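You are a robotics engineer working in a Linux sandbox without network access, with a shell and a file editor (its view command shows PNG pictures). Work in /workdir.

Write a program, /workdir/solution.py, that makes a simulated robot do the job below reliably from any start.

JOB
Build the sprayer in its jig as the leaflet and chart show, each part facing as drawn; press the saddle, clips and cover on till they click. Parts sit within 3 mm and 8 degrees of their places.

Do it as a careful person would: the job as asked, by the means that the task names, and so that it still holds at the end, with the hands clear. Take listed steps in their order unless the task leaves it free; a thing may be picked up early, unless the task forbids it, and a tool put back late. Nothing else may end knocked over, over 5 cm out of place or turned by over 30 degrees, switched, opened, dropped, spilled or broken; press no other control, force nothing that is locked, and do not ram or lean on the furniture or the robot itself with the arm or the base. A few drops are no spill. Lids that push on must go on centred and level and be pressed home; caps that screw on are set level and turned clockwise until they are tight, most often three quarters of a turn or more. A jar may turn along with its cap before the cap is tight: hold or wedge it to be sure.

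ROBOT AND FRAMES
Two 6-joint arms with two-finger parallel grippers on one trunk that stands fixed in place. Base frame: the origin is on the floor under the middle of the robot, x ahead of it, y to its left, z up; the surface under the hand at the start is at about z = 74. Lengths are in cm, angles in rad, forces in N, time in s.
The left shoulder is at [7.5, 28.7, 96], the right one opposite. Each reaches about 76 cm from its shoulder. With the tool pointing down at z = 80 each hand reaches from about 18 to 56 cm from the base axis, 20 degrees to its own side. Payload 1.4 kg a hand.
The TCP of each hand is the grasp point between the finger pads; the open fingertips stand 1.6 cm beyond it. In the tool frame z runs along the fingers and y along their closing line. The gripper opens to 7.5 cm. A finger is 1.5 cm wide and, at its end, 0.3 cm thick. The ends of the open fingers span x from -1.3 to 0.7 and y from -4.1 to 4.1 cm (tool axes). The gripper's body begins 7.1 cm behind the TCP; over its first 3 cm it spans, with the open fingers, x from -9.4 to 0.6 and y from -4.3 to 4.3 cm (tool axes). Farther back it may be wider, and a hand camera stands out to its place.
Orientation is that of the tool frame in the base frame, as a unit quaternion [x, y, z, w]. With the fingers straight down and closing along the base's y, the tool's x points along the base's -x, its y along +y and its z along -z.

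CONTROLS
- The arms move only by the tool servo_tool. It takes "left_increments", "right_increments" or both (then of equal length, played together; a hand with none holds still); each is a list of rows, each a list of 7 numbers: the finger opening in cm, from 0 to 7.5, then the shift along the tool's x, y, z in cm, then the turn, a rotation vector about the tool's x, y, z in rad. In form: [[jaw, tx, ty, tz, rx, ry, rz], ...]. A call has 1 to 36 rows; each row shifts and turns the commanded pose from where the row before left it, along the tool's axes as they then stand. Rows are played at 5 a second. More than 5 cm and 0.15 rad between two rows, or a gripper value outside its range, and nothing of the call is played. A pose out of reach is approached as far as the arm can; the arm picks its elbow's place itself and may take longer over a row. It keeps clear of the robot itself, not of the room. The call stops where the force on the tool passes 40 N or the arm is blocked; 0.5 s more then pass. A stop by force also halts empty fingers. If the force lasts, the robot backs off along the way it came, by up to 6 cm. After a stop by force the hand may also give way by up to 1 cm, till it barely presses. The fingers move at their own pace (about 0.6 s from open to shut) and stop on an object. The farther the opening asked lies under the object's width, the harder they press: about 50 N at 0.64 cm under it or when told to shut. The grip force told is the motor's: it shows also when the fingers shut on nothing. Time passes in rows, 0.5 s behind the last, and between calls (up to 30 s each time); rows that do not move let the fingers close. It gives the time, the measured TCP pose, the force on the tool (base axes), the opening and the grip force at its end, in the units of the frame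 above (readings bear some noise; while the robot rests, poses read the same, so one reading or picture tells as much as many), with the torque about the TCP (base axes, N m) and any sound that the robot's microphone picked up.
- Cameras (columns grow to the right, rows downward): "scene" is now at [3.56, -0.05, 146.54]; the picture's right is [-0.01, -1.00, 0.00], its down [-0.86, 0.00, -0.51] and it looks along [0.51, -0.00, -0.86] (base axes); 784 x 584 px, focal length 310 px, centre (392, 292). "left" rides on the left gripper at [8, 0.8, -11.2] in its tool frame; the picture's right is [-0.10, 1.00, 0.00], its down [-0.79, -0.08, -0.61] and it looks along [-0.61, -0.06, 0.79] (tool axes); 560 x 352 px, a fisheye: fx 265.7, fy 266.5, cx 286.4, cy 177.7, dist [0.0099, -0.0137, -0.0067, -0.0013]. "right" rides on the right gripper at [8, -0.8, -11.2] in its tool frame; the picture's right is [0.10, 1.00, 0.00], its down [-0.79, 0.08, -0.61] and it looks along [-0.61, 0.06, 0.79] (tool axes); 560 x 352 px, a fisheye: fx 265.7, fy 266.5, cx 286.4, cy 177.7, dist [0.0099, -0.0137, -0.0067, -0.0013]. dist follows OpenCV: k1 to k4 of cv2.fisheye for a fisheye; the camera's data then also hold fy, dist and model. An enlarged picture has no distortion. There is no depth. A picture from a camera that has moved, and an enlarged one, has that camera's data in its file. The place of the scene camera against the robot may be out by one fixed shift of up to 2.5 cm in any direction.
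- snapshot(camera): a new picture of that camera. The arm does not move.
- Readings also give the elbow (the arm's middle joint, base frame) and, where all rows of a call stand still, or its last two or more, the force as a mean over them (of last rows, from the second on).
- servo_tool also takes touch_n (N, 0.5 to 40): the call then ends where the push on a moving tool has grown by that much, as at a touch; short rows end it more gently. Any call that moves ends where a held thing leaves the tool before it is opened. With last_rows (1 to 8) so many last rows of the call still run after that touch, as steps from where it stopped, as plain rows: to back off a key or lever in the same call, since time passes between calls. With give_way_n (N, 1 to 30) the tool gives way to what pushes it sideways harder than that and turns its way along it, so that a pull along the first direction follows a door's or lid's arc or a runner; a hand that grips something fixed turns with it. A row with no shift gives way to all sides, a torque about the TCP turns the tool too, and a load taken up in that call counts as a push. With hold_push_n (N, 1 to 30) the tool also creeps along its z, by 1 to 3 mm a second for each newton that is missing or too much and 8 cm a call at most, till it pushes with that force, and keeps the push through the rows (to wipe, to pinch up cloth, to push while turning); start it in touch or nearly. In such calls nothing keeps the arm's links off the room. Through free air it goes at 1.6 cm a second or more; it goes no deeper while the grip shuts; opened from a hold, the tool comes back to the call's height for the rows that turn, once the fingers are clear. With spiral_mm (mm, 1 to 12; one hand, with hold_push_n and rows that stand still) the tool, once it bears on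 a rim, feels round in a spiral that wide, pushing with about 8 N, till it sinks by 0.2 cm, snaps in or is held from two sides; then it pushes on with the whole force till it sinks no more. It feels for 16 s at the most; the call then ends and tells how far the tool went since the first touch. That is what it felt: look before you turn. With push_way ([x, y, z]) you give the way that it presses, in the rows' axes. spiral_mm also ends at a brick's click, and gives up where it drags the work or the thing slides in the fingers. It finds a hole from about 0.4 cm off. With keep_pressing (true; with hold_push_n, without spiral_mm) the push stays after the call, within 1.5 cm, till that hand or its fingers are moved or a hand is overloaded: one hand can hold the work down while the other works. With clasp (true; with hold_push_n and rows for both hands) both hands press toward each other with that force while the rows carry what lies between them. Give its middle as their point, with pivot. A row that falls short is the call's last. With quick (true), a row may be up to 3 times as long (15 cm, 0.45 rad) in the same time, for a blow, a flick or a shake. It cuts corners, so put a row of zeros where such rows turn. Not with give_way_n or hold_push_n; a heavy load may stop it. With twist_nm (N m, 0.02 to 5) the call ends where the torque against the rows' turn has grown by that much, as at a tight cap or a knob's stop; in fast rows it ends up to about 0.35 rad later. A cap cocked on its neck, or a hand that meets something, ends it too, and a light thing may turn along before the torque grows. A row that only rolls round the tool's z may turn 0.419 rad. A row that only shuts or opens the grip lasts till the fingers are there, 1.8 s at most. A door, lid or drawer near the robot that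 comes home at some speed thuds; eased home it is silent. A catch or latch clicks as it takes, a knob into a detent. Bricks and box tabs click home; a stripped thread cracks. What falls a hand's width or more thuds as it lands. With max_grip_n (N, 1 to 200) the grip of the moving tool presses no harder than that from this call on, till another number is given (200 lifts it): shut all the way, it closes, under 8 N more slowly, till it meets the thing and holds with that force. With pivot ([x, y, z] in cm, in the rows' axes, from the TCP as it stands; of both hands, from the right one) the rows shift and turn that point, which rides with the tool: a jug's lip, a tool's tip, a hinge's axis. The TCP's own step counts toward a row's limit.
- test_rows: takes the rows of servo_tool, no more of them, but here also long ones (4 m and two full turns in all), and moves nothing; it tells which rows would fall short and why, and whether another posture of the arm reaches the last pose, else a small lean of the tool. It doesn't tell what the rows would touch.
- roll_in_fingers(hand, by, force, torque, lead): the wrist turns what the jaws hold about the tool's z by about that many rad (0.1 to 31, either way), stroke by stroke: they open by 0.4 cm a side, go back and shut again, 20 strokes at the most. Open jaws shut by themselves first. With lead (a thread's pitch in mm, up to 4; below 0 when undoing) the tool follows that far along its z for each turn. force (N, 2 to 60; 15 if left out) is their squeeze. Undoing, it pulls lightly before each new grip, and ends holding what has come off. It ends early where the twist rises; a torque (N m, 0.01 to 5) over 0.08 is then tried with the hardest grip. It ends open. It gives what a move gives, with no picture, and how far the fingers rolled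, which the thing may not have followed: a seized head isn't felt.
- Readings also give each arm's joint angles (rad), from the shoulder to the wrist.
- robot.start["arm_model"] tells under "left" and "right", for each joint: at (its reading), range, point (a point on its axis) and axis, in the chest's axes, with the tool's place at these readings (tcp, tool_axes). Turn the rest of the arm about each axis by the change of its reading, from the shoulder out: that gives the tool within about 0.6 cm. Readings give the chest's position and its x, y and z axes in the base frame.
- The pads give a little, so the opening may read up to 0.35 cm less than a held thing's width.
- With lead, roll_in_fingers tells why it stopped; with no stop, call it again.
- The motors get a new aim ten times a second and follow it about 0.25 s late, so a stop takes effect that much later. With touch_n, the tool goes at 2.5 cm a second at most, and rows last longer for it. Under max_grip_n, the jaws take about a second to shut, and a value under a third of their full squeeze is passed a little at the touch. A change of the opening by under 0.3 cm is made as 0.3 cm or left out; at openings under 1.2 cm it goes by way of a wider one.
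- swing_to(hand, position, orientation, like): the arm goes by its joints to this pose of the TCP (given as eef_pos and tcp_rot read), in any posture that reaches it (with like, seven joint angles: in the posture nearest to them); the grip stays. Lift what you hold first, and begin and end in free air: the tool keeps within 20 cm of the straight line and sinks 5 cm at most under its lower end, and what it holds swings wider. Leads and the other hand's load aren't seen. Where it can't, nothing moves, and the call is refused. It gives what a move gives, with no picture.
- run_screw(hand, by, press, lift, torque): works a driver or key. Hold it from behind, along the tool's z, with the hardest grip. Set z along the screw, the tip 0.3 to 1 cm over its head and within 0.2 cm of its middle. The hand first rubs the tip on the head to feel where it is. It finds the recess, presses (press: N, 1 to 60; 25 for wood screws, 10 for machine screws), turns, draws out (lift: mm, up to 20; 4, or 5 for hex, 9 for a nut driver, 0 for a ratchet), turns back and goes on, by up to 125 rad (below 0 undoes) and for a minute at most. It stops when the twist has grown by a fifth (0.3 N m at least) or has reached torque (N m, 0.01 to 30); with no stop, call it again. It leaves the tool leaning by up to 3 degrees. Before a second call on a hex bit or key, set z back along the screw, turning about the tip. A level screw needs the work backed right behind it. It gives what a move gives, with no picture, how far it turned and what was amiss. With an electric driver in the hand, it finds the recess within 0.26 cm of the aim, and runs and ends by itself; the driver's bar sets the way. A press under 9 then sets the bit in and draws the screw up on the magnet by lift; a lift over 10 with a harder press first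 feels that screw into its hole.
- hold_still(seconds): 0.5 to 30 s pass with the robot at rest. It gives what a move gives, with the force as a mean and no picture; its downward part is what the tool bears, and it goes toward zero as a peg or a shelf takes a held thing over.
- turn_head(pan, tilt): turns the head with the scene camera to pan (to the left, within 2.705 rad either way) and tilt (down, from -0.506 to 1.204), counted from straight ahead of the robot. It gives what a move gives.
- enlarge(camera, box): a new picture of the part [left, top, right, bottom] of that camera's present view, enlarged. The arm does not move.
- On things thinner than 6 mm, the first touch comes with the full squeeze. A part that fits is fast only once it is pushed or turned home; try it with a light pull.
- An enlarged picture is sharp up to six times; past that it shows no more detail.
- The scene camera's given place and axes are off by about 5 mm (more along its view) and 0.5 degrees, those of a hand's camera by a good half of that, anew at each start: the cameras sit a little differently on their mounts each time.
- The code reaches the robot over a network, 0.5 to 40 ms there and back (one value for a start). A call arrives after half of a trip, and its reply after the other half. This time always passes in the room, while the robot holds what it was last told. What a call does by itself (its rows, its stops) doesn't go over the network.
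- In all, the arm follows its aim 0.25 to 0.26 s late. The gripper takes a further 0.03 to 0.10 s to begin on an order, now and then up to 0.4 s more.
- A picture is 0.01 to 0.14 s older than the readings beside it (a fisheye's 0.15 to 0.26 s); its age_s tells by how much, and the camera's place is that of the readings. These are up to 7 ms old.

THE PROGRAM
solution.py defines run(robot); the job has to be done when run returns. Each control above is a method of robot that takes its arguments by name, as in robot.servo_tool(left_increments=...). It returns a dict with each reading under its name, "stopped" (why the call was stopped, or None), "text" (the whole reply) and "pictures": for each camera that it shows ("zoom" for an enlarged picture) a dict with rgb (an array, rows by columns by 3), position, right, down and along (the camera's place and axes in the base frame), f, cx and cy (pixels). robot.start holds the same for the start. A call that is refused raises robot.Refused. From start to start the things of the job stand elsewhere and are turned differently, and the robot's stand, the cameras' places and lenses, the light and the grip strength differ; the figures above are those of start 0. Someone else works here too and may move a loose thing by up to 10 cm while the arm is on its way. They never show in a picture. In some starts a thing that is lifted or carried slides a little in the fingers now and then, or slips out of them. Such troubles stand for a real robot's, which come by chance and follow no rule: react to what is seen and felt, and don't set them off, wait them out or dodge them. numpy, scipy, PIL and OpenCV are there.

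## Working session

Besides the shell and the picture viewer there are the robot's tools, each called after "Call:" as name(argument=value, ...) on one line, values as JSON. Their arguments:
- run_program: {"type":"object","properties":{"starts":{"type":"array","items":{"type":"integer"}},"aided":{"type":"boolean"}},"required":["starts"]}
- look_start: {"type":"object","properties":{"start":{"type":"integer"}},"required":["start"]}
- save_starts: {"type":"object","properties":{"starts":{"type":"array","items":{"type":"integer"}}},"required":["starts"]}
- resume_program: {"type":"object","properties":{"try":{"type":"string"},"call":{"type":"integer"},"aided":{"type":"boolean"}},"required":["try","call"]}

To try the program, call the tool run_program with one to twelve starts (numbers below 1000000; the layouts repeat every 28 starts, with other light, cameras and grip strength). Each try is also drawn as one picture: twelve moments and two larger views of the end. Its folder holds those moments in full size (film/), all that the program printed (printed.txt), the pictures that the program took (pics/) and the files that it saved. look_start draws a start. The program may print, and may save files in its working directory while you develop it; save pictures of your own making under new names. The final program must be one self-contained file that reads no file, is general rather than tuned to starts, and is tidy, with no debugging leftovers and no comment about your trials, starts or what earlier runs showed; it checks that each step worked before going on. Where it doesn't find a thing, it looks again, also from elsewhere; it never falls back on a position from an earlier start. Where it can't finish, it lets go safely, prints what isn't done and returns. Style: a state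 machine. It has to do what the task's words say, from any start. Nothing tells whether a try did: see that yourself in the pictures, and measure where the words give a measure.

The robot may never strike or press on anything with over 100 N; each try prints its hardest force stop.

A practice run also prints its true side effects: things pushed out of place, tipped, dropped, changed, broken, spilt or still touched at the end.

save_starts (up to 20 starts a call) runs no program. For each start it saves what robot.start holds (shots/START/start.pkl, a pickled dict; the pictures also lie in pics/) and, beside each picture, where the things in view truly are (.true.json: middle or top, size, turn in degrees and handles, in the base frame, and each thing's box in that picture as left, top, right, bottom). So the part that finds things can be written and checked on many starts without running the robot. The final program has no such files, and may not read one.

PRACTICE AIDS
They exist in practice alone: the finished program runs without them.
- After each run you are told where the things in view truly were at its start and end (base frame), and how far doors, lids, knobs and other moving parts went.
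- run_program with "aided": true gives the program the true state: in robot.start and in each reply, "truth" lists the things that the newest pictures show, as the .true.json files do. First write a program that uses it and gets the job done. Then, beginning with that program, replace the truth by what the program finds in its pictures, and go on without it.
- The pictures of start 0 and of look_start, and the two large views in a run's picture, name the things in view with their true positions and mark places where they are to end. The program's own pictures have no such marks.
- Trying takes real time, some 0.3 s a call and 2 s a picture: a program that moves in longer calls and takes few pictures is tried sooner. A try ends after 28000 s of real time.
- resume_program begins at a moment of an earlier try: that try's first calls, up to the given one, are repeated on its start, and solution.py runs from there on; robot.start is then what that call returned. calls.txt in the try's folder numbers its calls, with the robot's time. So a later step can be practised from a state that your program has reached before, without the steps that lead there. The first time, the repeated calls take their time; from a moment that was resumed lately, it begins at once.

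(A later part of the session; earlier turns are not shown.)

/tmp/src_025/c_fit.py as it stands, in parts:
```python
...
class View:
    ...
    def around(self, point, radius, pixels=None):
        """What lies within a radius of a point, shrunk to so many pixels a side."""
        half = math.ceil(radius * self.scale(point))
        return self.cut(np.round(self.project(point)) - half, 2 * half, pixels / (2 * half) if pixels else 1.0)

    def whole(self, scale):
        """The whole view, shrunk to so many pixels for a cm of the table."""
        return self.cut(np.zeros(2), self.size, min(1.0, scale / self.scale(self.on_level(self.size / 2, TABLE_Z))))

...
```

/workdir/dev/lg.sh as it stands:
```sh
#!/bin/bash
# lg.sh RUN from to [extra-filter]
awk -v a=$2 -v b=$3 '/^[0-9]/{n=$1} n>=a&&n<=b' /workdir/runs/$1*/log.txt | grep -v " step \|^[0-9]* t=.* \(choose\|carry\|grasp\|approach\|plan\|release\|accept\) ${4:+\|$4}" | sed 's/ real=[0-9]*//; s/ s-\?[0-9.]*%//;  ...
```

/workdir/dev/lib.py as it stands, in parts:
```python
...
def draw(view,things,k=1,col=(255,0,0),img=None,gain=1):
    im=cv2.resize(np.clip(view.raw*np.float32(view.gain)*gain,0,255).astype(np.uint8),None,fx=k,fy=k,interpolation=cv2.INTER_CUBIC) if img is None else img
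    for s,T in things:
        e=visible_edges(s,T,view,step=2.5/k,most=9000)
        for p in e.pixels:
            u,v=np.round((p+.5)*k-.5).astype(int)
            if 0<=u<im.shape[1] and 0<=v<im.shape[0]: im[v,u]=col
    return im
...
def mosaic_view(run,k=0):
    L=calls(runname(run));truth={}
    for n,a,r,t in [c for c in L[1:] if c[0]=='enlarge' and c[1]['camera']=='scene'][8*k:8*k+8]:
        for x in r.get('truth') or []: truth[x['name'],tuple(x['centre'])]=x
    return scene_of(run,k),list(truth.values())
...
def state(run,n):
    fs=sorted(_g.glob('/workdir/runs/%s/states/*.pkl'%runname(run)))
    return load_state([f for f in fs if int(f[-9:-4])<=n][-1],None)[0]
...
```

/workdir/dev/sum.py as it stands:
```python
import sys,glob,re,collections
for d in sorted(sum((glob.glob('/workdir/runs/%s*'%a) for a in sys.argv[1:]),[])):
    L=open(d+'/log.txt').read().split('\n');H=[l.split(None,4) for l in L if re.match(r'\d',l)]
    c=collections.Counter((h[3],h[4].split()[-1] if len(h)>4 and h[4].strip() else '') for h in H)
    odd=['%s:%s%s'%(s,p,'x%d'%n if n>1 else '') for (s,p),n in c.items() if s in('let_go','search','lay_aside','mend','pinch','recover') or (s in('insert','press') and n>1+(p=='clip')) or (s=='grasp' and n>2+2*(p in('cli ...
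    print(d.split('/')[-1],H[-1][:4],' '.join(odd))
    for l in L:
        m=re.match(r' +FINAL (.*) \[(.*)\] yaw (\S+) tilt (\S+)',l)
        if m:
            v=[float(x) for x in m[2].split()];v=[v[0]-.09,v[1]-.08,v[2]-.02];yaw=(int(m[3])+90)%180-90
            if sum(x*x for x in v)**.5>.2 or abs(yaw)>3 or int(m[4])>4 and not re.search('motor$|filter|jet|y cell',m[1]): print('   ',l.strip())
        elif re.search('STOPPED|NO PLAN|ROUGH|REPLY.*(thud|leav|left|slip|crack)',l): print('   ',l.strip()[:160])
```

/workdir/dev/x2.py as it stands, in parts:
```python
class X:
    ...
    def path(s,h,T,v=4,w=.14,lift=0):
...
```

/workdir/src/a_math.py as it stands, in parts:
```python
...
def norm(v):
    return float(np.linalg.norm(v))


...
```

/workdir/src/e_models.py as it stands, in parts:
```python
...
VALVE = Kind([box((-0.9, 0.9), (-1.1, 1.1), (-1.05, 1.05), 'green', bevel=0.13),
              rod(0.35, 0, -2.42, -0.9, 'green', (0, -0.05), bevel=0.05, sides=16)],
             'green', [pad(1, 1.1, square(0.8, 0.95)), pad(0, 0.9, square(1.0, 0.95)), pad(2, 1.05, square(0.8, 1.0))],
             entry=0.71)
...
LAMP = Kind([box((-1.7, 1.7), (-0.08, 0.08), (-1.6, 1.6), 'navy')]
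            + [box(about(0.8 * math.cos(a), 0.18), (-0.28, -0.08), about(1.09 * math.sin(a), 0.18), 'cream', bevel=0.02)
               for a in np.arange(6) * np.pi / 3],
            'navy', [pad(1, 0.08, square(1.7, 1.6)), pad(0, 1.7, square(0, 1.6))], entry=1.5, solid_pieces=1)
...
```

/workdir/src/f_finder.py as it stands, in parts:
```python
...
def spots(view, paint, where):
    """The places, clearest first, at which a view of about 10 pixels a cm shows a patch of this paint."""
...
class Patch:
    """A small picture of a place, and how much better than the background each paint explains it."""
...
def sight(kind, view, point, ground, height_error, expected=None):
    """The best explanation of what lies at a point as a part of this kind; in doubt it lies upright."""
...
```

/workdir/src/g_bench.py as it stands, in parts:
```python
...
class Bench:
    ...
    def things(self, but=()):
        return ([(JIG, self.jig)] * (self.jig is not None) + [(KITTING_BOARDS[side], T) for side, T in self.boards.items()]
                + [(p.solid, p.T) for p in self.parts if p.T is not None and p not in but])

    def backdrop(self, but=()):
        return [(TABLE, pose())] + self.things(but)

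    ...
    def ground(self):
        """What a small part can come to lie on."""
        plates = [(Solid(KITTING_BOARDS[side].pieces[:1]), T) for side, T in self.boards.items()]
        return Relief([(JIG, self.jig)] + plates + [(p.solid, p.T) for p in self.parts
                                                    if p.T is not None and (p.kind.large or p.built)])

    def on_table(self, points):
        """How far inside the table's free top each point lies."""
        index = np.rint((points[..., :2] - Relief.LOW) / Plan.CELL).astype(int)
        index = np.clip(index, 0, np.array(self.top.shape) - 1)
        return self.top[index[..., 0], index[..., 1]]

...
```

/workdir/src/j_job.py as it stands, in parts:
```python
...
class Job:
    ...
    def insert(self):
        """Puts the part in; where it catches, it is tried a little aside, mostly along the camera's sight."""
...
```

Call:
run_program(starts=[5,6,7,8,11,12,13,14,4], aided=true)

```text
start 5: the program ran to its end; ended at 1265 s after 871 calls; force stops 0; side effects: none; picture: runs/027_start5/film.png
truly, at the start (base frame, cm): lower shell middle [59.4, 24.3, 75.8], turned -90.0 degrees; pump motor middle [45.9, 20.1, 75.3], turned -156.0 degrees; water pump middle [40.9, 12.5, 76.3], turned -163.0 degrees; inline filter middle [36.5, -5.4, 74.9], turned 103.0 degrees; inlet valve middle [34.5, 49.4, 75.0], turned 77.0 degrees; lamp board middle [35.7, 35.0, 76.4], turned -90.0 degrees; brass jet middle [33.7, -11.3, 74.8], turned -50.0 degrees; battery cell middle [60.6, -1.2, 75.9], turned 107.0 degrees; control board middle [38.3, -23.8, 76.1], turned -90.0 degrees; charging board middle [40.9, -30.0, 76.1], turned -90.0 degrees; trigger switch middle [30.5, -19.6, 75.1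], turned -92.0 degrees; motor saddle middle [29.8, 29.4, 74.6], turned 137.0 degrees; cell clip middle [40.3, -51.4, 74.6], turned -135.0 degrees; cell clip middle [38.2, -13.6, 74.6], turned -180.0 degrees; vented cover middle [59.8, -23.8, 75.3], turned -87.0 degrees; kitting board middle [38.3, -28.5, 75.0], turned -90.0 degrees
truly, at the end (base frame, cm): lower shell middle [50.8, 1.9, 77.3], turned -91.0 degrees; pump motor middle [56.8, 8.2, 78.0], turned -91.0 degrees; water pump middle [56.8, 3.7, 78.1], turned -92.0 degrees; inline filter middle [56.7, -0.5, 78.0], turned 89.0 degrees; inlet valve middle [55.9, -4.2, 78.2], turned -91.0 degrees; lamp board middle [56.6, -6.1, 78.0], turned -91.0 degrees; brass jet middle [56.6, -7.9, 77.9], turned -90.0 degrees; battery cell middle [47.6, 9.5, 78.2], turned -91.0 degrees; control board middle [47.8, 2.9, 78.0], turned -91.0 degrees; charging board middle [42.6, 6.7, 78.0], turned -91.0 degrees; trigger switch middle [52.9, 5.9, 78.3], turned -91.0 degrees; motor saddle middle [56.8, 8.6, 78.6], turned 90.0 degrees; cell clip middle [46.1, 9.5, 78.5], turned 89.0 degrees; cell clip middle [49.1, 9.5, 78.5], turned -91.0 degrees; vented cover middle [50.8, 2.0, 79.3], turned -91.0 degrees; kitting board middle [38.3, 32.5, 75.0], turned -90.0 degrees
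The sprayer is built.
calls 871 sim 1265.0 real 1625

start 6: the program ran to its end; ended at 1077 s after 776 calls; force stops 0; side effects: none; picture: runs/027_start6/film.png
truly, at the start (base frame, cm): lower shell middle [53.2, 29.9, 75.8], turned -90.0 degrees; pump motor middle [31.7, 17.8, 76.1], turned 140.0 degrees; water pump middle [32.6, 7.9, 75.8], turned 124.0 degrees; inline filter middle [46.7, -2.4, 75.9], turned 52.0 degrees; inlet valve middle [39.8, 47.6, 75.0], turned 0.0 degrees; lamp board middle [31.8, 30.9, 76.4], turned -91.0 degrees; brass jet middle [62.3, 10.7, 74.8], turned -2.0 degrees; battery cell middle [30.9, -10.3, 74.9], turned -68.0 degrees; control board middle [33.3, -28.8, 76.1], turned -90.0 degrees; charging board middle [35.9, -35.0, 76.1], turned -90.0 degrees; trigger switch middle [54.6, -49.8, 75.1], turned 50.0 degrees; motor saddle middle [25.4, 4.9, 74.6], turned -172.0 degrees; cell clip middle [26.5, -34.4, 75.1], turned 30.0 degrees; cell clip middle [29.7, -16.3, 74.6], turned 7.0 degrees; vented cover middle [50.0, -33.7, 75.3], turned -88.0 degrees; kitting board middle [33.3, -33.5, 75.0], turned -90.0 degrees
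truly, at the end (base frame, cm): lower shell middle [45.9, -3.0, 77.3], turned -90.0 degrees; pump motor middle [51.8, 3.3, 78.0], turned -90.0 degrees; water pump middle [51.8, -1.2, 78.1], turned -91.0 degrees; inline filter middle [51.8, -5.3, 78.0], turned 90.0 degrees; inlet valve middle [51.1, -9.0, 78.2], turned -91.0 degrees; lamp board middle [51.8, -11.0, 78.0], turned -90.0 degrees; brass jet middle [51.8, -12.8, 77.9], turned -91.0 degrees; battery cell middle [42.7, 4.6, 78.2], turned -90.0 degrees; control board middle [45.3, -42.4, 74.2], turned -87.0 degrees; charging board middle [37.6, 1.8, 78.0], turned -91.0 degrees; trigger switch middle [48.0, 1.0, 78.3], turned 90.0 degrees; motor saddle middle [29.2, 8.9, 74.6], turned -77.0 degrees; cell clip middle [26.5, -34.4, 75.1], turned 29.0 degrees; cell clip middle [29.7, -16.3, 74.6], turned 7.0 degrees; vented cover middle [50.0, -33.7, 75.3], turned -88.0 degrees; kitting board middle [33.3, -33.6, 75.0], turned -90.0 degrees
Not done: control board, far cell clip, near cell clip, motor saddle, vented cover
calls 776 sim 1077.3 real 1407

start 7: the program ran to its end; ended at 1566 s after 1119 calls; force stops 0; side effects: none; picture: runs/027_start7/film.png
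truly, at the start (base frame, cm): lower shell middle [56.7, 40.7, 75.8], turned -92.0 degrees; pump motor middle [43.0, 24.5, 75.9], turned 90.0 degrees; water pump middle [33.4, 18.2, 75.3], turned -173.0 degrees; inline filter middle [33.6, 11.4, 74.9], turned -63.0 degrees; inlet valve middle [36.1, 55.4, 75.0], turned -9.0 degrees; lamp board middle [35.9, 40.2, 76.4], turned -89.0 degrees; brass jet middle [48.0, 12.7, 75.8], turned 15.0 degrees; battery cell middle [65.8, -7.2, 74.9], turned 38.0 degrees; control board middle [36.0, -16.2, 76.1], turned -86.0 degrees; charging board middle [39.1, -22.1, 76.1], turned -86.0 degrees; trigger switch middle [33.3, -2.4, 75.1], turned 100.0 degrees; motor saddle middle [40.9, -4.5, 75.6], turned -144.0 degrees; cell clip middle [51.0, -11.3, 74.6], turned -131.0 degrees; cell clip middle [36.1, -40.7, 74.6], turned -44.0 degrees; vented cover middle [55.0, -26.5, 75.3], turned -84.0 degrees; kitting board middle [38.5, 37.8, 75.0], turned -89.0 degrees
truly, at the end (base frame, cm): lower shell middle [50.8, 6.9, 77.3], turned -91.0 degrees; pump motor middle [56.8, 13.2, 78.0], turned -91.0 degrees; water pump middle [56.7, 8.6, 78.1], turned -91.0 degrees; inline filter middle [56.6, 4.6, 78.0], turned -90.0 degrees; inlet valve middle [55.9, 0.9, 78.2], turned -91.0 degrees; lamp board middle [56.7, -1.1, 78.0], turned -91.0 degrees; brass jet middle [56.5, -2.9, 77.9], turned -97.0 degrees; control board middle [47.7, 7.9, 78.0], turned -91.0 degrees; charging board middle [42.6, 11.7, 78.0], turned -91.0 degrees; trigger switch middle [52.9, 10.9, 78.3], turned -92.0 degrees; motor saddle middle [56.8, 13.6, 78.6], turned 88.0 degrees; cell clip middle [46.1, 14.5, 78.5], turned -90.0 degrees; cell clip middle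 [49.1, 14.5, 78.5], turned 90.0 degrees; vented cover middle [50.8, 6.9, 79.3], turned -91.0 degrees; kitting board middle [38.5, 37.8, 75.0], turned -89.0 degrees
The sprayer is built.
calls 1119 sim 1565.7 real 2031

start 8: the program ran to its end; ended at 1481 s after 1019 calls; force stops 0; side effects: none; picture: runs/027_start8/film.png
truly, at the start (base frame, cm): lower shell middle [55.7, 38.0, 75.8], turned -87.0 degrees; pump motor middle [33.4, 17.8, 75.3], turned -105.0 degrees; water pump middle [58.1, 21.6, 75.9], turned -109.0 degrees; inline filter middle [53.9, 12.9, 75.9], turned -108.0 degrees; inlet valve middle [36.4, 55.2, 75.0], turned -167.0 degrees; lamp board middle [36.1, 41.4, 76.4], turned -91.0 degrees; brass jet middle [29.6, 40.6, 74.8], turned -131.0 degrees; battery cell middle [33.4, -33.8, 75.7], turned 101.0 degrees; control board middle [37.7, -20.8, 76.1], turned -89.0 degrees; charging board middle [40.5, -26.9, 76.1], turned -89.0 degrees; trigger switch middle [53.3, -8.9, 75.1], turned -144.0 degrees; motor saddle middle [42.2, 2.1, 75.6], turned -178.0 degrees; cell clip middle [57.7, 0.7, 75.6], turned 175.0 degrees; cell clip middle [35.3, -38.5, 75.2], turned -141.0 degrees; vented cover middle [54.5, -28.3, 75.3], turned -89.0 degrees; kitting board middle [37.8, -25.4, 75.0], turned -89.0 degrees
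truly, at the end (base frame, cm): lower shell middle [50.8, 6.9, 77.3], turned -91.0 degrees; pump motor middle [56.9, 13.2, 78.0], turned -91.0 degrees; water pump middle [56.8, 8.6, 78.1], turned -91.0 degrees; inline filter middle [56.7, 4.5, 78.0], turned -91.0 degrees; inlet valve middle [55.9, 0.8, 78.2], turned -91.0 degrees; lamp board middle [56.6, -1.1, 78.0], turned -91.0 degrees; brass jet middle [56.6, -2.9, 77.9], turned -91.0 degrees; battery cell middle [47.7, 14.5, 78.2], turned -91.0 degrees; control board middle [47.8, 7.9, 78.0], turned -91.0 degrees; charging board middle [42.6, 11.8, 78.0], turned -91.0 degrees; trigger switch middle [53.0, 10.9, 78.3], turned -91.0 degrees; motor saddle middle [56.9, 13.6, 78.6], turned 90.0 degrees; cell clip middle [46.2, 14.5, 78.5], turned 89.0 degrees; vented cover middle [50.8, 6.9, 79.4], turned -90.0 degrees; kitting board middle [38.7, 38.8, 75.0], turned -91.0 degrees; kitting board middle [37.8, -25.5, 75.0], turned -89.0 degrees
The sprayer is built.
calls 1019 sim 1480.9 real 1891

start 11: the program ran to its end; ended at 2005 s after 1289 calls; force stops 0; side effects: none; picture: runs/027_start11/film.png
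truly, at the start (base frame, cm): lower shell middle [70.7, 31.7, 75.8], turned -84.0 degrees; pump motor middle [43.1, 12.9, 75.3], turned -114.0 degrees; water pump middle [53.4, 34.4, 76.1], turned 125.0 degrees; inline filter middle [52.4, 15.7, 75.6], turned -88.0 degrees; inlet valve middle [50.2, 49.0, 75.0], turned -107.0 degrees; lamp board middle [45.7, 35.0, 76.4], turned -90.0 degrees; brass jet middle [56.5, -1.1, 75.8], turned -39.0 degrees; battery cell middle [44.4, 4.5, 74.9], turned 110.0 degrees; control board middle [51.5, -28.7, 76.1], turned -93.0 degrees; charging board middle [53.8, -34.9, 76.1], turned -93.0 degrees; trigger switch middle [40.5, -10.7, 75.1], turned 115.0 degrees; motor saddle middle [40.6, 22.3, 74.6], turned 10.0 degrees; cell clip middle [45.3, -12.3, 74.6], turned 105.0 degrees; cell clip middle [68.2, -16.2, 74.6], turned 149.0 degrees; vented cover middle [70.0, -41.1, 75.3], turned -92.0 degrees; kitting board middle [48.3, 32.5, 75.0], turned -90.0 degrees
truly, at the end (base frame, cm): lower shell middle [61.0, 2.0, 77.3], turned -90.0 degrees; pump motor middle [67.0, 8.3, 78.0], turned -90.0 degrees; water pump middle [67.0, 3.8, 78.1], turned -90.0 degrees; inlet valve middle [66.2, -4.0, 78.2], turned -91.0 degrees; lamp board middle [66.9, -6.0, 78.0], turned -91.0 degrees; brass jet middle [67.0, -7.8, 77.9], turned -89.0 degrees; battery cell middle [57.8, 9.5, 78.2], turned -90.0 degrees; control board middle [58.0, 2.9, 78.0], turned -90.0 degrees; charging board middle [52.8, 6.7, 78.0], turned -90.0 degrees; trigger switch middle [63.1, 6.0, 78.3], turned 90.0 degrees; motor saddle middle [67.0, 8.7, 78.7], turned -89.0 degrees; cell clip middle [59.2, 9.5, 78.5], turned 90.0 degrees; cell clip middle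 [56.2, 9.5, 78.5], turned 91.0 degrees; vented cover middle [60.9, 1.9, 79.5], turned -90.0 degrees; kitting board middle [48.3, 32.5, 75.0], turned -90.0 degrees; kitting board middle [51.2, -33.4, 75.0], turned -93.0 degrees
The sprayer is built.
calls 1289 sim 2004.7 real 2441

start 12: the program ran to its end; ended at 1326 s after 861 calls; force stops 2, the hardest at 40 N; side effects: none; picture: runs/027_start12/film.png
truly, at the start (base frame, cm): lower shell middle [63.3, 32.0, 75.8], turned -91.0 degrees; pump motor middle [45.7, 53.0, 75.8], turned -115.0 degrees; water pump middle [38.5, 4.8, 75.3], turned -97.0 degrees; inline filter middle [40.6, 15.6, 74.9], turned 132.0 degrees; inlet valve middle [45.1, 21.1, 75.0], turned -68.0 degrees; lamp board middle [41.5, 41.9, 76.4], turned -92.0 degrees; brass jet middle [66.2, 51.5, 74.8], turned 66.0 degrees; battery cell middle [52.6, 1.4, 75.9], turned -23.0 degrees; control board middle [44.4, -19.2, 76.1], turned -93.0 degrees; charging board middle [46.6, -25.5, 76.1], turned -93.0 degrees; trigger switch middle [37.9, -15.5, 75.5], turned -3.0 degrees; motor saddle middle [63.5, 17.0, 75.6], turned 40.0 degrees; cell clip middle [49.8, -33.3, 75.0], turned -92.0 degrees; cell clip middle [39.5, -44.4, 74.6], turned 144.0 degrees; vented cover middle [62.2, -25.2, 75.3], turned -91.0 degrees; kitting board middle [44.1, -23.9, 75.0], turned -93.0 degrees
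truly, at the end (base frame, cm): lower shell middle [55.8, 7.1, 77.3], turned -89.0 degrees; pump motor middle [61.8, 13.5, 78.0], turned -90.0 degrees; water pump middle [61.8, 9.0, 78.1], turned -90.0 degrees; inline filter middle [61.8, 4.8, 78.0], turned 91.0 degrees; inlet valve middle [61.2, 1.1, 78.2], turned -89.0 degrees; lamp board middle [41.5, 41.9, 76.4], turned -92.0 degrees; brass jet middle [62.1, -2.5, 77.9], turned -63.0 degrees; battery cell middle [54.1, 25.4, 74.9], turned -16.0 degrees; control board middle [44.4, -19.2, 76.1], turned -93.0 degrees; charging board middle [46.6, -25.5, 76.1], turned -93.0 degrees; trigger switch middle [37.9, -15.5, 75.5], turned -3.0 degrees; motor saddle middle [39.4, 21.3, 74.6], turned -92.0 degrees; cell clip middle [49.8, -33.3, 75.0], turned -92.0 degrees; cell clip middle [39.5, -44.4, 74.6], turned 144.0 degrees; vented cover middle [62.2, -25.2, 75.3], turned -91.0 degrees; kitting board middle [44.0, 39.3, 75.0], turned -92.0 degrees
Not done: brass jet, lamp board, trigger switch, battery cell, charging board, control board, far cell clip, near cell clip, motor saddle, vented cover
calls 861 sim 1326.0 real 1681

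start 13: the program ran to its end; ended at 1537 s after 1055 calls; force stops 0; side effects: none; picture: runs/027_start13/film.png
truly, at the start (base frame, cm): lower shell middle [57.7, 34.2, 75.8], turned -88.0 degrees; pump motor middle [34.1, 48.5, 75.3], turned 104.0 degrees; water pump middle [67.0, 4.7, 75.3], turned 141.0 degrees; inline filter middle [45.2, 8.1, 75.9], turned -51.0 degrees; inlet valve middle [43.5, 45.5, 75.0], turned 27.0 degrees; lamp board middle [37.0, 31.7, 76.4], turned -89.0 degrees; brass jet middle [52.0, 5.7, 75.8], turned -9.0 degrees; battery cell middle [49.2, -2.9, 75.9], turned 81.0 degrees; control board middle [37.2, -23.1, 76.1], turned -81.0 degrees; charging board middle [40.7, -28.8, 76.1], turned -81.0 degrees; trigger switch middle [42.0, -44.2, 75.1], turned 147.0 degrees; motor saddle middle [33.0, 12.4, 74.6], turned -131.0 degrees; cell clip middle [55.0, -15.4, 74.6], turned 63.0 degrees; cell clip middle [34.4, -49.0, 74.6], turned -97.0 degrees; vented cover middle [56.6, -33.0, 75.3], turned 92.0 degrees; kitting board middle [39.7, 29.2, 75.0], turned -89.0 degrees
truly, at the end (base frame, cm): lower shell middle [50.9, 2.0, 77.3], turned -90.0 degrees; pump motor middle [56.9, 8.3, 78.0], turned -90.0 degrees; water pump middle [56.8, 3.8, 78.1], turned -91.0 degrees; inline filter middle [56.9, -0.4, 78.0], turned -91.0 degrees; inlet valve middle [56.0, -4.0, 78.2], turned -91.0 degrees; lamp board middle [56.7, -6.0, 78.0], turned -90.0 degrees; battery cell middle [47.6, 9.5, 78.2], turned -90.0 degrees; control board middle [47.8, 3.0, 78.0], turned -90.0 degrees; charging board middle [42.7, 6.8, 78.0], turned -91.0 degrees; trigger switch middle [53.0, 6.0, 78.3], turned 89.0 degrees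; motor saddle middle [56.9, 8.7, 78.6], turned 90.0 degrees; cell clip middle [46.2, 9.6, 78.5], turned 89.0 degrees; cell clip middle [49.2, 9.5, 78.5], turned 89.0 degrees; vented cover middle [50.9, 2.0, 79.3], turned -90.0 degrees; kitting board middle [39.7, 29.1, 75.0], turned -89.0 degrees; kitting board middle [37.9, -27.7, 75.0], turned -81.0 degrees
The sprayer is built.
calls 1055 sim 1537.1 real 1899

start 14: the program ran to its end; ended at 588 s after 310 calls; force stops 0; side effects: none; picture: runs/027_start14/film.png
truly, at the start (base frame, cm): lower shell middle [57.2, 40.9, 75.8], turned -89.0 degrees; pump motor middle [37.6, 26.0, 75.3], turned -165.0 degrees; water pump middle [49.9, 18.7, 76.3], turned 36.0 degrees; inline filter middle [35.0, 7.6, 74.9], turned 47.0 degrees; inlet valve middle [28.0, 39.9, 75.0], turned -32.0 degrees; lamp board middle [35.7, 45.0, 76.4], turned -90.0 degrees; brass jet middle [31.0, 34.3, 74.8], turned 140.0 degrees; battery cell middle [31.9, -33.7, 75.3], turned 151.0 degrees; control board middle [38.3, -13.8, 76.1], turned -90.0 degrees; charging board middle [40.9, -20.0, 76.1], turned -90.0 degrees; trigger switch middle [61.1, -5.0, 75.1], turned -160.0 degrees; motor saddle middle [31.5, 25.4, 74.6], turned 120.0 degrees; cell clip middle [34.9, 0.3, 74.6], turned -130.0 degrees; cell clip middle [34.5, -6.8, 75.4], turned 147.0 degrees; vented cover middle [59.0, -22.0, 75.3], turned -71.0 degrees; kitting board middle [38.3, 42.5, 75.0], turned -90.0 degrees
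truly, at the end (base frame, cm): lower shell middle [50.8, 12.0, 77.3], turned -90.0 degrees; pump motor middle [56.8, 18.5, 78.0], turned -91.0 degrees; water pump middle [56.7, 13.8, 78.1], turned -90.0 degrees; inline filter middle [35.0, 7.6, 74.9], turned 47.0 degrees; inlet valve middle [28.0, 39.9, 75.0], turned -32.0 degrees; lamp board middle [35.7, 45.0, 76.4], turned -90.0 degrees; brass jet middle [31.0, 34.3, 74.8], turned 140.0 degrees; battery cell middle [31.9, -33.7, 75.3], turned 151.0 degrees; control board middle [38.3, -13.8, 76.1], turned -90.0 degrees; charging board middle [40.9, -20.0, 76.1], turned -90.0 degrees; trigger switch middle [61.1, -5.0, 75.1], turned -160.0 degrees; motor saddle middle [31.5, 25.4, 74.6], turned 120.0 degrees; cell clip middle [34.9, 0.3, 74.6], turned -130.0 degrees; cell clip middle [34.5, -6.8, 75.4], turned 147.0 degrees; vented cover middle [59.0, -22.0, 75.3], turned -71.0 degrees; kitting board middle [38.3, 42.5, 75.0], turned -90.0 degrees
Not done: inlet valve, inline filter, brass jet, lamp board, trigger switch, battery cell, charging board, control board, far cell clip, near cell clip, motor saddle, vented cover
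calls 310 sim 588.4 real 758

start 4: the program ran to its end; ended at 934 s after 535 calls; force stops 0; side effects: none; picture: runs/027_start4/film.png
truly, at the start (base frame, cm): lower shell middle [63.4, 36.1, 75.8], turned -98.0 degrees; pump motor middle [44.8, 49.5, 76.1], turned -85.0 degrees; water pump middle [35.0, 43.2, 75.3], turned -90.0 degrees; inline filter middle [52.5, -1.4, 75.9], turned -26.0 degrees; inlet valve middle [48.4, 56.1, 75.0], turned -163.0 degrees; lamp board middle [40.7, 40.0, 76.4], turned -90.0 degrees; brass jet middle [42.7, 57.1, 74.8], turned 17.0 degrees; battery cell middle [53.9, 10.9, 75.9], turned -89.0 degrees; control board middle [41.7, -19.8, 76.1], turned -83.0 degrees; charging board middle [45.0, -25.5, 76.1], turned -83.0 degrees; trigger switch middle [34.9, -26.5, 74.3], turned -110.0 degrees; motor saddle middle [49.1, 36.2, 75.0], turned -52.0 degrees; cell clip middle [39.2, -43.0, 74.6], turned 71.0 degrees; cell clip middle [44.3, -3.3, 75.2], turned -44.0 degrees; vented cover middle [63.2, -25.5, 75.3], turned -83.0 degrees; kitting board middle [43.3, 37.5, 75.0], turned -90.0 degrees
truly, at the end (base frame, cm): lower shell middle [55.7, 7.0, 77.3], turned -90.0 degrees; pump motor middle [61.7, 13.3, 78.0], turned -90.0 degrees; water pump middle [61.8, 8.8, 78.1], turned -90.0 degrees; inline filter middle [61.6, 4.7, 78.0], turned -90.0 degrees; inlet valve middle [61.0, 1.0, 78.2], turned -90.0 degrees; lamp board middle [40.7, 40.0, 76.4], turned -90.0 degrees; brass jet middle [61.8, -2.8, 77.9], turned -90.0 degrees; battery cell middle [56.0, 26.6, 74.9], turned 76.0 degrees; control board middle [41.7, -19.8, 76.1], turned -83.0 degrees; charging board middle [45.0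, -25.5, 76.1], turned -83.0 degrees; trigger switch middle [34.9, -26.5, 74.3], turned -110.0 degrees; motor saddle middle [49.1, 36.2, 75.0], turned -52.0 degrees; cell clip middle [39.2, -43.0, 74.6], turned 71.0 degrees; cell clip middle [44.3, -3.3, 75.2], turned -44.0 degrees; vented cover middle [63.2, -25.5, 75.3], turned -83.0 degrees; kitting board middle [43.3, 37.5, 75.0], turned -90.0 degrees
Not done: lamp board, trigger switch, battery cell, charging board, control board, far cell clip, near cell clip, motor saddle, vented cover
calls 535 sim 934.1 real 1265
```

```bash
cd /workdir; python3 dev/sum.py 027 | cut -c1-420
```

```text
027_start11 ['1288', 't=1999', 'real=2437', 'finish'] lay_aside:filter grasp:boardx5 insert:boardx5 mend:boardx2 grasp:clipx5 grasp:saddlex3 press:saddlex3 mend:cover press:coverx3
    REPLY 1426.80 stopped in row 9 (left hand): the arm was blocked (hand on something outside); the commanded pose is now the measured one [] ['stopped in row 9 (l
    REPLY 1462.90 stopped in row 9 (left hand): the arm was blocked (hand on something outside); the commanded pose is now the measured one [] ['stopped in row 9 (l
    REPLY 1503.60 stopped in row 9 (left hand): the arm was blocked (hand on something outside); the commanded pose is now the measured one [] ['stopped in row 9 (l
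    REPLY 1627.90 stopped in row 9 (left hand): the arm was blocked (hand on something outside); the commanded pose is now the measured one [] ['stopped in row 9 (l
    REPLY 1691.20 stopped in row 9 (left hand): the arm was blocked (hand on something outside); the commanded pose is now the measured one [] ['stopped in row 9 (l
    REPLY 1726.30 stopped in row 6 (left hand): the arm was blocked (hand on something outside); the commanded pose is now the measured one [] ['stopped in row 6 (l
    REPLY 1765.60 stopped in row 9 (left hand): the arm was blocked (hand on something outside); the commanded pose is now the measured one [] ['stopped in row 9 (l
    REPLY 1829.80 stopped in row 9 (left hand): the arm was blocked (hand on something outside); the commanded pose is now the measured one [] ['stopped in row 9 (l
    REPLY 1863.00 stopped in row 7 (left hand): the arm was blocked (hand on something outside); the commanded pose is now the measured one [] ['stopped in row 7 (l
    REPLY 1893.70 stopped in row 9 (left hand): the arm was blocked (hand on something outside); the commanded pose is now the measured one [] ['stopped in row 9 (l
    REPLY 1953.50 stopped in row 9 (left hand): the arm was blocked (hand on something outside); the commanded pose is now the measured one [] ['stopped in row 9 (l
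    REPLY 1987.30 stopped in row 7 (left hand): the arm was blocked (hand on something outside); the commanded pose is now the measured one [] ['stopped in row 7 (l
    FINAL vented cover [0.00 -0.03 0.21] yaw 0 tilt 0
027_start12 ['860', 't=1320', 'real=1677', 'finish'] recover:cell search:jetx6 grasp:jetx11 insert:jetx2 recover:jet lay_aside:jet mend:jetx12 let_go:jetx7 pinch:jet
    REPLY 136.90 stopped in row 5 (left hand): the force on the tool passed its limit at 40 N (the readings are from after the stop); the commanded pose is now the 
    STOPPED Stopped('stopped in row 5 (left hand): the force on the tool passed its limit at 40 N (the readings are from after the stop); the commanded pose is now 
    REPLY 667.20 stopped in row 6 (left hand): the force on the tool passed its limit at 40 N (the readings are from after the stop); the commanded pose is now the 
    STOPPED Stopped('stopped in row 6 (left hand): the force on the tool passed its limit at 40 N (the readings are from after the stop); the commanded pose is now 
    R w2.4 c6.0 [58.46 -1.76 79.95] t33 az-0 r0 sl1.8 -> [36.67 -0.22 76.93] t33 az15 r0 sl18.8 table ROUGH
    L w2.4 c6.2 [58.37 -1.55 80.04] t39 az-8 r0 sl2.9 -> [36.78 -0.79 77.03] t39 az37 r0 sl10.0 table ROUGH
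    L w1.9 c5.8 [59.45 -0.40 79.79] t45 az-75 r0 sl1.5 -> [37.61 1.48 76.81] t45 az-75 r0 sl22.4 table ROUGH
    R w2.4 c6.0 [58.49 -1.70 79.92] t33 az0 r0 sl1.8 -> [36.67 -0.24 76.93] t33 az15 r0 sl18.8 table ROUGH
    L w2.4 c7.5 [58.10 -1.96 79.85] t45 az8 r0 sl3.0 -> [36.72 -0.84 76.81] t45 az38 r0 sl9.7 table ROUGH
    R w2.4 c8.0 [58.11 -1.55 79.73] t51 az-8 r0 sl7.0 -> [36.94 -1.20 76.73] t51 az52 r0 sl27.0 table ROUGH
    L w2.4 c8.0 [58.46 -1.55 80.02] t36 az-8 r0 sl1.7 -> [36.81 -0.75 77.06] t36 az37 r0 sl10.2 table ROUGH
    R w2.4 c6.4 [58.48 -1.81 79.98] t33 az8 r0 sl2.4 -> [36.71 -0.40 77.08] t33 az23 r0 sl19.5 table ROUGH
    L w2.4 c6.7 [58.30 -1.76 79.84] t45 az0 r0 sl4.1 -> [36.63 -0.68 76.81] t45 az30 r0 sl12.0 table ROUGH
    R w2.4 c6.8 [58.52 -2.00 80.13] t33 az8 r0 sl2.4 -> [36.71 -0.42 77.08] t33 az23 r0 sl19.5 table ROUGH
027_start13 ['1054', 't=1532', 'real=1896', 'finish'] search:jet recover:motor search:motor mend:jetx2 press:jetx2 insert:boardx3 grasp:clipx6 let_go:clip search:clip mend:cover
    REPLY 412.80 stopped in row 6 (left hand): the held thing left the tool; the commanded pose is now the measured one [] ['stopped in row 6 (left hand): the held 
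    STOPPED Stopped('stopped in row 6 (left hand): the held thing left the tool; the commanded pose is now the measured one') gap 0.76 [-2.50 0.90 -1.10]
    FINAL brass jet [0.000 -0.031 -0.064] yaw -6 tilt 12
027_start14 ['309', 't=582', 'real=754', 'finish'] search:valvex4
027_start4 ['534', 't=928', 'real=1262', 'finish'] search:boardx9
    L w4.0 c2.5 [51.81 14.69 77.10] t27 az75 r0 sl4.2 -> [39.59 4.08 76.06] t27 az-120 r0 sl11.5 table ROUGH
    L w4.1 c3.7 [51.93 14.95 78.10] t15 az75 r0 sl4.7 -> [39.67 3.70 77.12] t15 az-135 r0 sl10.3 table ROUGH
    L w3.3 c7.4 [45.76 11.83 79.47] t15 az-15 r0 sl11.1 -> [38.07 3.28 78.47] t15 az-15 r0 sl13.1 table ROUGH
    L w0.5 c1.0 [59.20 41.98 76.23] t21 az-8 r0 sl3.1 -> [37.89 3.05 76.23] t21 az-8 r0 sl15.4 table ROUGH
    L w0.8 c1.3 [46.34 13.31 79.81] t0 az104 r0 sl7.4 -> [38.90 3.58 76.28] t0 az104 r0 sl8.3 table ROUGH
027_start5 ['870', 't=1260', 'real=1622', 'finish'] search:jet insert:boardx4
    FINAL brass jet [-0.10 0.07 -0.06] yaw -1 tilt 23
027_start6 ['775', 't=1074', 'real=1404', 'finish'] search:jet grasp:boardx8 insert:boardx3 lay_aside:board search:boardx3
    L w3.0 c1.7 [24.46 5.05 76.24] t21 az112 r0 sl10.1 -> [28.02 9.03 76.23] t21 az-158 r0 sl16.2 table ROUGH
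    L w1.8 c1.8 [60.44 11.54 76.03] t27 az-0 r0 sl2.6 -> [29.87 0.87 76.36] t27 az-135 r0 sl15.9 table ROUGH
    R w3.2 c4.7 [31.93 -27.64 76.50] t3 az172 r0 sl21.7 -> [44.51 -41.94 75.71] t3 az172 r0 sl7.6 table ROUGH
    R w2.9 c4.4 [45.15 -42.02 75.70] t0 az170 r0 sl8.2 -> [44.42 -41.93 75.68] t0 az170 r0 sl8.9 table ROUGH
    R w2.8 c4.1 [44.80 -41.86 75.72] t0 az87 r0 sl8.5 -> [44.43 -41.92 75.68] t0 az87 r0 sl8.9 table ROUGH
    NO PLAN
    R w2.8 c4.6 [43.52 -41.93 75.67] t0 az4 r0 sl9.8 -> [44.42 -41.94 75.68] t0 az4 r0 sl8.9 table ROUGH
    NO PLAN
    R w2.8 c4.6 [43.51 -41.94 75.68] t0 az155 r0 sl9.8 -> [44.42 -41.94 75.68] t0 az155 r0 sl8.9 table ROUGH
    NO PLAN
027_start7 ['1118', 't=1560', 'real=2028', 'finish'] insert:boardx4 grasp:clipx6 insert:clipx4 mend:clip lay_aside:clip
027_start8 ['1018', 't=1476', 'real=1887', 'finish'] grasp:clipx5 insert:boardx3 insert:clipx3 lay_aside:clip mend:cover
```

```bash
cd /workdir; grep -n "valve" runs/027_start14/log.txt | head -3; dev/lg.sh 027_start14 215 320 'base' | head -60; echo; grep "^[0-9].*lamp" runs/027_start4/log.txt | head -2
```

```text
6:    survey: jig [50.22 13.50] boards [1, -1] missing ['inlet valve']
27:76 t=143 real=246 search inlet valve
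28:    survey: jig [50.22 13.50] boards [1, -1] missing ['inlet valve']
 FINAL pump motor [.1 .2 .04] yaw -1 tilt 135
217 t=375 search inlet valve
 survey: jig [50.22 13.5] boards [1, -1] missing ['inlet valve']
 scan [56.22 13.5 76.0] False
 scan [40.22 13.5 76.0] False
 scan [56.22 31.5 76.0] False
 scan [40.22 31.5 76.0] False
 scan [56.22 -4.5 76.0] False
 scan [40.22 -4.5 76.0] False
 scan [56.22 49.5 76.0] False
 scan [40.22 49.5 76.0] False
 scan [56.22 -22.5 76.0] False
 scan [40.22 -22.5 76.0] False
250 t=451 search inlet valve
 survey: jig [50.22 13.5] boards [1, -1] missing ['inlet valve']
 scan [56.22 13.5 76.0] False
 scan [40.22 13.5 76.0] False
 scan [56.22 31.5 76.0] False
 scan [40.22 31.5 76.0] False
 scan [56.22 -4.5 76.0] True
 R w1.8 c11.4 [39.93 -15.21 77.09] t18 az-172 r17 sl8.1 -> [43.95 5.03 77.97] t56 az-30 r0 sl5.0 table
 274 sight .0 [-.67 -.11 .1] [2.9 -1.9 1.3] 
274 t=503 search inlet valve
 survey: jig [50.22 13.5] boards [1, -1] missing ['inlet valve']
 scan [38.29 -14.47 76.0] False
 scan [56.22 13.5 76.0] False
 scan [40.22 13.5 76.0] False
 scan [56.22 31.5 76.0] False
 scan [40.22 31.5 76.0] False
 scan [56.22 -4.5 76.0] False
 scan [40.22 -4.5 76.0] False
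 scan [56.22 49.5 76.0] False
 scan [40.22 49.5 76.0] False
 scan [56.22 -22.5 76.0] False
 scan [40.22 -22.5 76.0] False
309 t=582 finish inlet valve

51 t=78 real=187 plan lamp board
51 t=78 real=195 approach lamp board
```

```bash
cd /workdir; cat > /tmp/p.py <<'EOF'
import sys;sys.path.insert(0,'/workdir/dev')
from lib import *
run='027_start14'
v,truth=mosaic_view(run,1);b=state(run,217).bench;v.T=b.jig@b.scene_camera;v.others=b.backdrop()
x=[x for x in truth if 'valve' in x['name']];print(x, b.jig[:3,3])
c=np.array([28.0,39.9,75.0])
print('on table',b.on_table(c))
small=v.whole(10.5)
pts=spots(small,VALVE.paint,lambda p:np.ones(len(p),bool));d=np.linalg.norm(pts[:,:2]-c[:2],axis=1);print(len(pts),d.argmin(),pts[d.argmin()],b.on_table(pts[d.argmin()]))
print(sight(VALVE,v,c,b.ground(),.05))
w=v.around(c,9);im=np.asarray(draw(w,[(s,T) for s,T in b.things()]))
cv2.imwrite('/tmp/a.png',cv2.resize(im,(500,500))[...,::-1])
EOF
python3 /tmp/p.py;  dev/lg.sh 027_start4 0 330 'base\|scan' | grep -v "^ \(push\|align\|reach\|gap\|released\)" | head -40
```

```text
[{'name': 'inlet valve', 'centre': [28.0, 39.9, 75.0], 'size': [2.2, 3.3, 2.1], 'yaw': -32.0, 'tilt': 0, 'foot_top_z': [74.0, 76.1]}] [50.219 13.5   75.   ]
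on table 1.528
5 0 [26.599 41.285 75.3  ] 0.0
Sighting(quality=np.float64(0.5258909331036794), T=array([[ 0.491, -0.871, -0.   , 26.769],
       [ 0.871,  0.491, -0.001, 41.578],
       [ 0.001,  0.   ,  1.   , 75.05 ],
       [ 0.   ,  0.   ,  0.   ,  1.   ]]))
0 t=0 set_up 
 cal left 7 7
 cal right 7 14
 calibration [-.01 -.01 .01 -.01 -.03 .02 -.07 .36 .53 .0 0 -.0] [0 -.01 .01 .0 .02 -.05 .12 .07 .12 .01 .0 0 -1.12 -.84 -.01] [3.
41 t=73 survey 
 survey: jig [55.88 6.52] boards [1] missing []
 L w4.0 c2.5 [51.81 14.69 77.1] t27 az75 r0 sl4.2 -> [39.59 4.08 76.06] t27 az-120 r0 sl11.5 table ROUGH
 53 sight .05 [.16 -.23 -.67] [-19.3 -176.2 -26.7] 
53 t=110 search lamp board
 survey: jig [55.88 6.52] boards [1, -1] missing []
 L w4.1 c3.7 [51.93 14.95 78.1] t15 az75 r0 sl4.7 -> [39.67 3.7 77.12] t15 az-135 r0 sl10.3 table ROUGH
 65 sight .05 [.17 -.27 -.37] [-13.8 -177.5 -24.5] 
65 t=130 search lamp board
 survey: jig [55.88 6.52] boards [1, -1] missing ['lamp board']
 L w3.3 c7.4 [45.76 11.83 79.47] t15 az-15 r0 sl11.1 -> [38.07 3.28 78.47] t15 az-15 r0 sl13.1 table ROUGH
 79 sight .04 [-.37 -.08 -.05] [-.7 -.1 -179.8] 
79 t=154 search lamp board
 survey: jig [55.88 6.52] boards [1, -1] missing ['lamp board']
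 L w6.5 c6.1 [53.98 10.56 77.12] t21 az-89 r0 sl5.4 -> [56.09 26.34 76.07] t0 az165 r0 sl3.9 table
 108 sight .81 [-.11 -.12 -.09] [0 .1 .2] 
 110 sight .54 [-.1 .04 -.05] [0 .1 -.5] 
 116 held .75 [.000 -.080 -.040] [.7 .0 .4] n235
117 t=244 put_down battery cell
 118 held .68 [.07 .04 -.12] [-.6 .0 -.4] n240
 down [.1 -.01 .04 .0 0 -.0] [-1.6 -.3 .2]
 TRUTH battery cell [-2.63 -17.88 -1.77] yaw 174 tilt 22
124 t=252 relocate battery cell
 125 sight .68 [.13 .0 .05] [0 -.1 .3] 
 L w1.5 c8.2 [62.6 36.95 77.19] t55 az-8 r0 sl13.0 -> [54.7 7.51 78.87] t52 az-0 r0 sl14.8 seat
 127 sight .55 [-.02 -.17 .07] [.2 -.2 -.1] 
 129 sight .49 [.03 -.11 -.04] [-.2 .0 -.1] 
 137 held .71 [-.075 -.031 -.003] [-.6 -.3 .5] n368
138 t=275 align lower shell
 139 held .67 [.011 -.001 -.023] [.1 .0 -.0] n360
 143 held .69 [-.003 0 .002] [.000 .000 -.000] n356
143 t=279 insert lower shell
 148 held .69 [-.013 0 .016] [.0 .1 -.0] n346
 inserted rise .0 [-.12 .05 .02]
 TRUTH shell [55.8, 7.1, 77.3] -90.0 0
152 t=292 check lower shell
```

View /tmp/a.png

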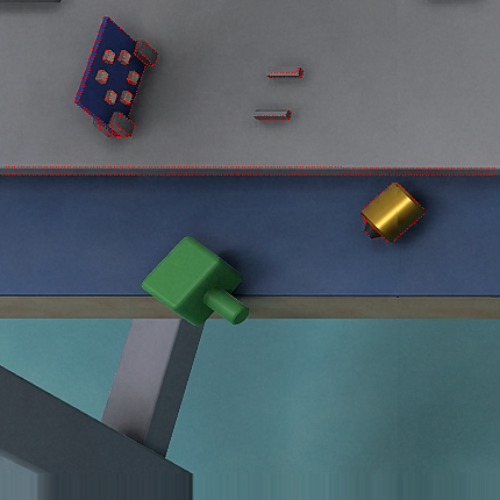

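```bash
cd /workdir; cat > /tmp/p.py <<'EOF'
import sys;sys.path.insert(0,'/workdir/dev')
from lib import *
run='027_start4'
v,truth=mosaic_view(run,1);b=state(run,51).bench;v.T=b.jig@b.scene_camera
for p in b.parts[1:-1]: p.T=None
v.others=b.backdrop()
c=np.array([40.7,40,76.4])+(1.2,.4,0)
small=v.whole(10.5)
pts=spots(small,LAMP.paint,lambda p:b.on_table(p)>0);d=np.linalg.norm(pts[:,:2]-c[:2],axis=1);print(len(pts),d.argmin(),pts[d.argmin()])
print(sight(LAMP,v,c,b.ground(),.05).quality)
rk=sorted(((Patch(LAMP,v,p).spare[32:56,32:56].mean(),tuple(p.round(1))) for p in pts[:40]),reverse=True)[:8]
for s,p in rk: print(round(s,3),np.array(p),round(sight(LAMP,v,np.array(p),b.ground(),.05).quality,2))
ims=[cv2.resize(np.asarray(draw(v.around(c,9),[(s,T) for s,T in b.things()])),(450,450)) for c in (c,b.jig[:3,3]+(-4,6,0))]
cv2.imwrite('/tmp/a.png',np.hstack(ims)[...,::-1])
EOF
python3 /tmp/p.py; grep "^[0-9].*control" runs/027_start6/log.txt | head -1
```

```text
14 0 [36.869 41.191 75.3  ]
0.24029408066321328
0.13 [53.2 16.2 75.3] 0.3
0.12 [64.2 35.4 75.3] 0.0
0.089 [65.1 27.6 75.3] 0.0
0.088 [66.  33.9 75.3] 0.0
0.083 [55.3 36.7 75.3] 0.0
0.081 [58.7 36.1 75.3] 0.0
0.067 [36.9 41.2 75.3] 0.01
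0.056 [62.2 40.8 75.3] 0.0
614 t=896 real=1191 plan control board
```

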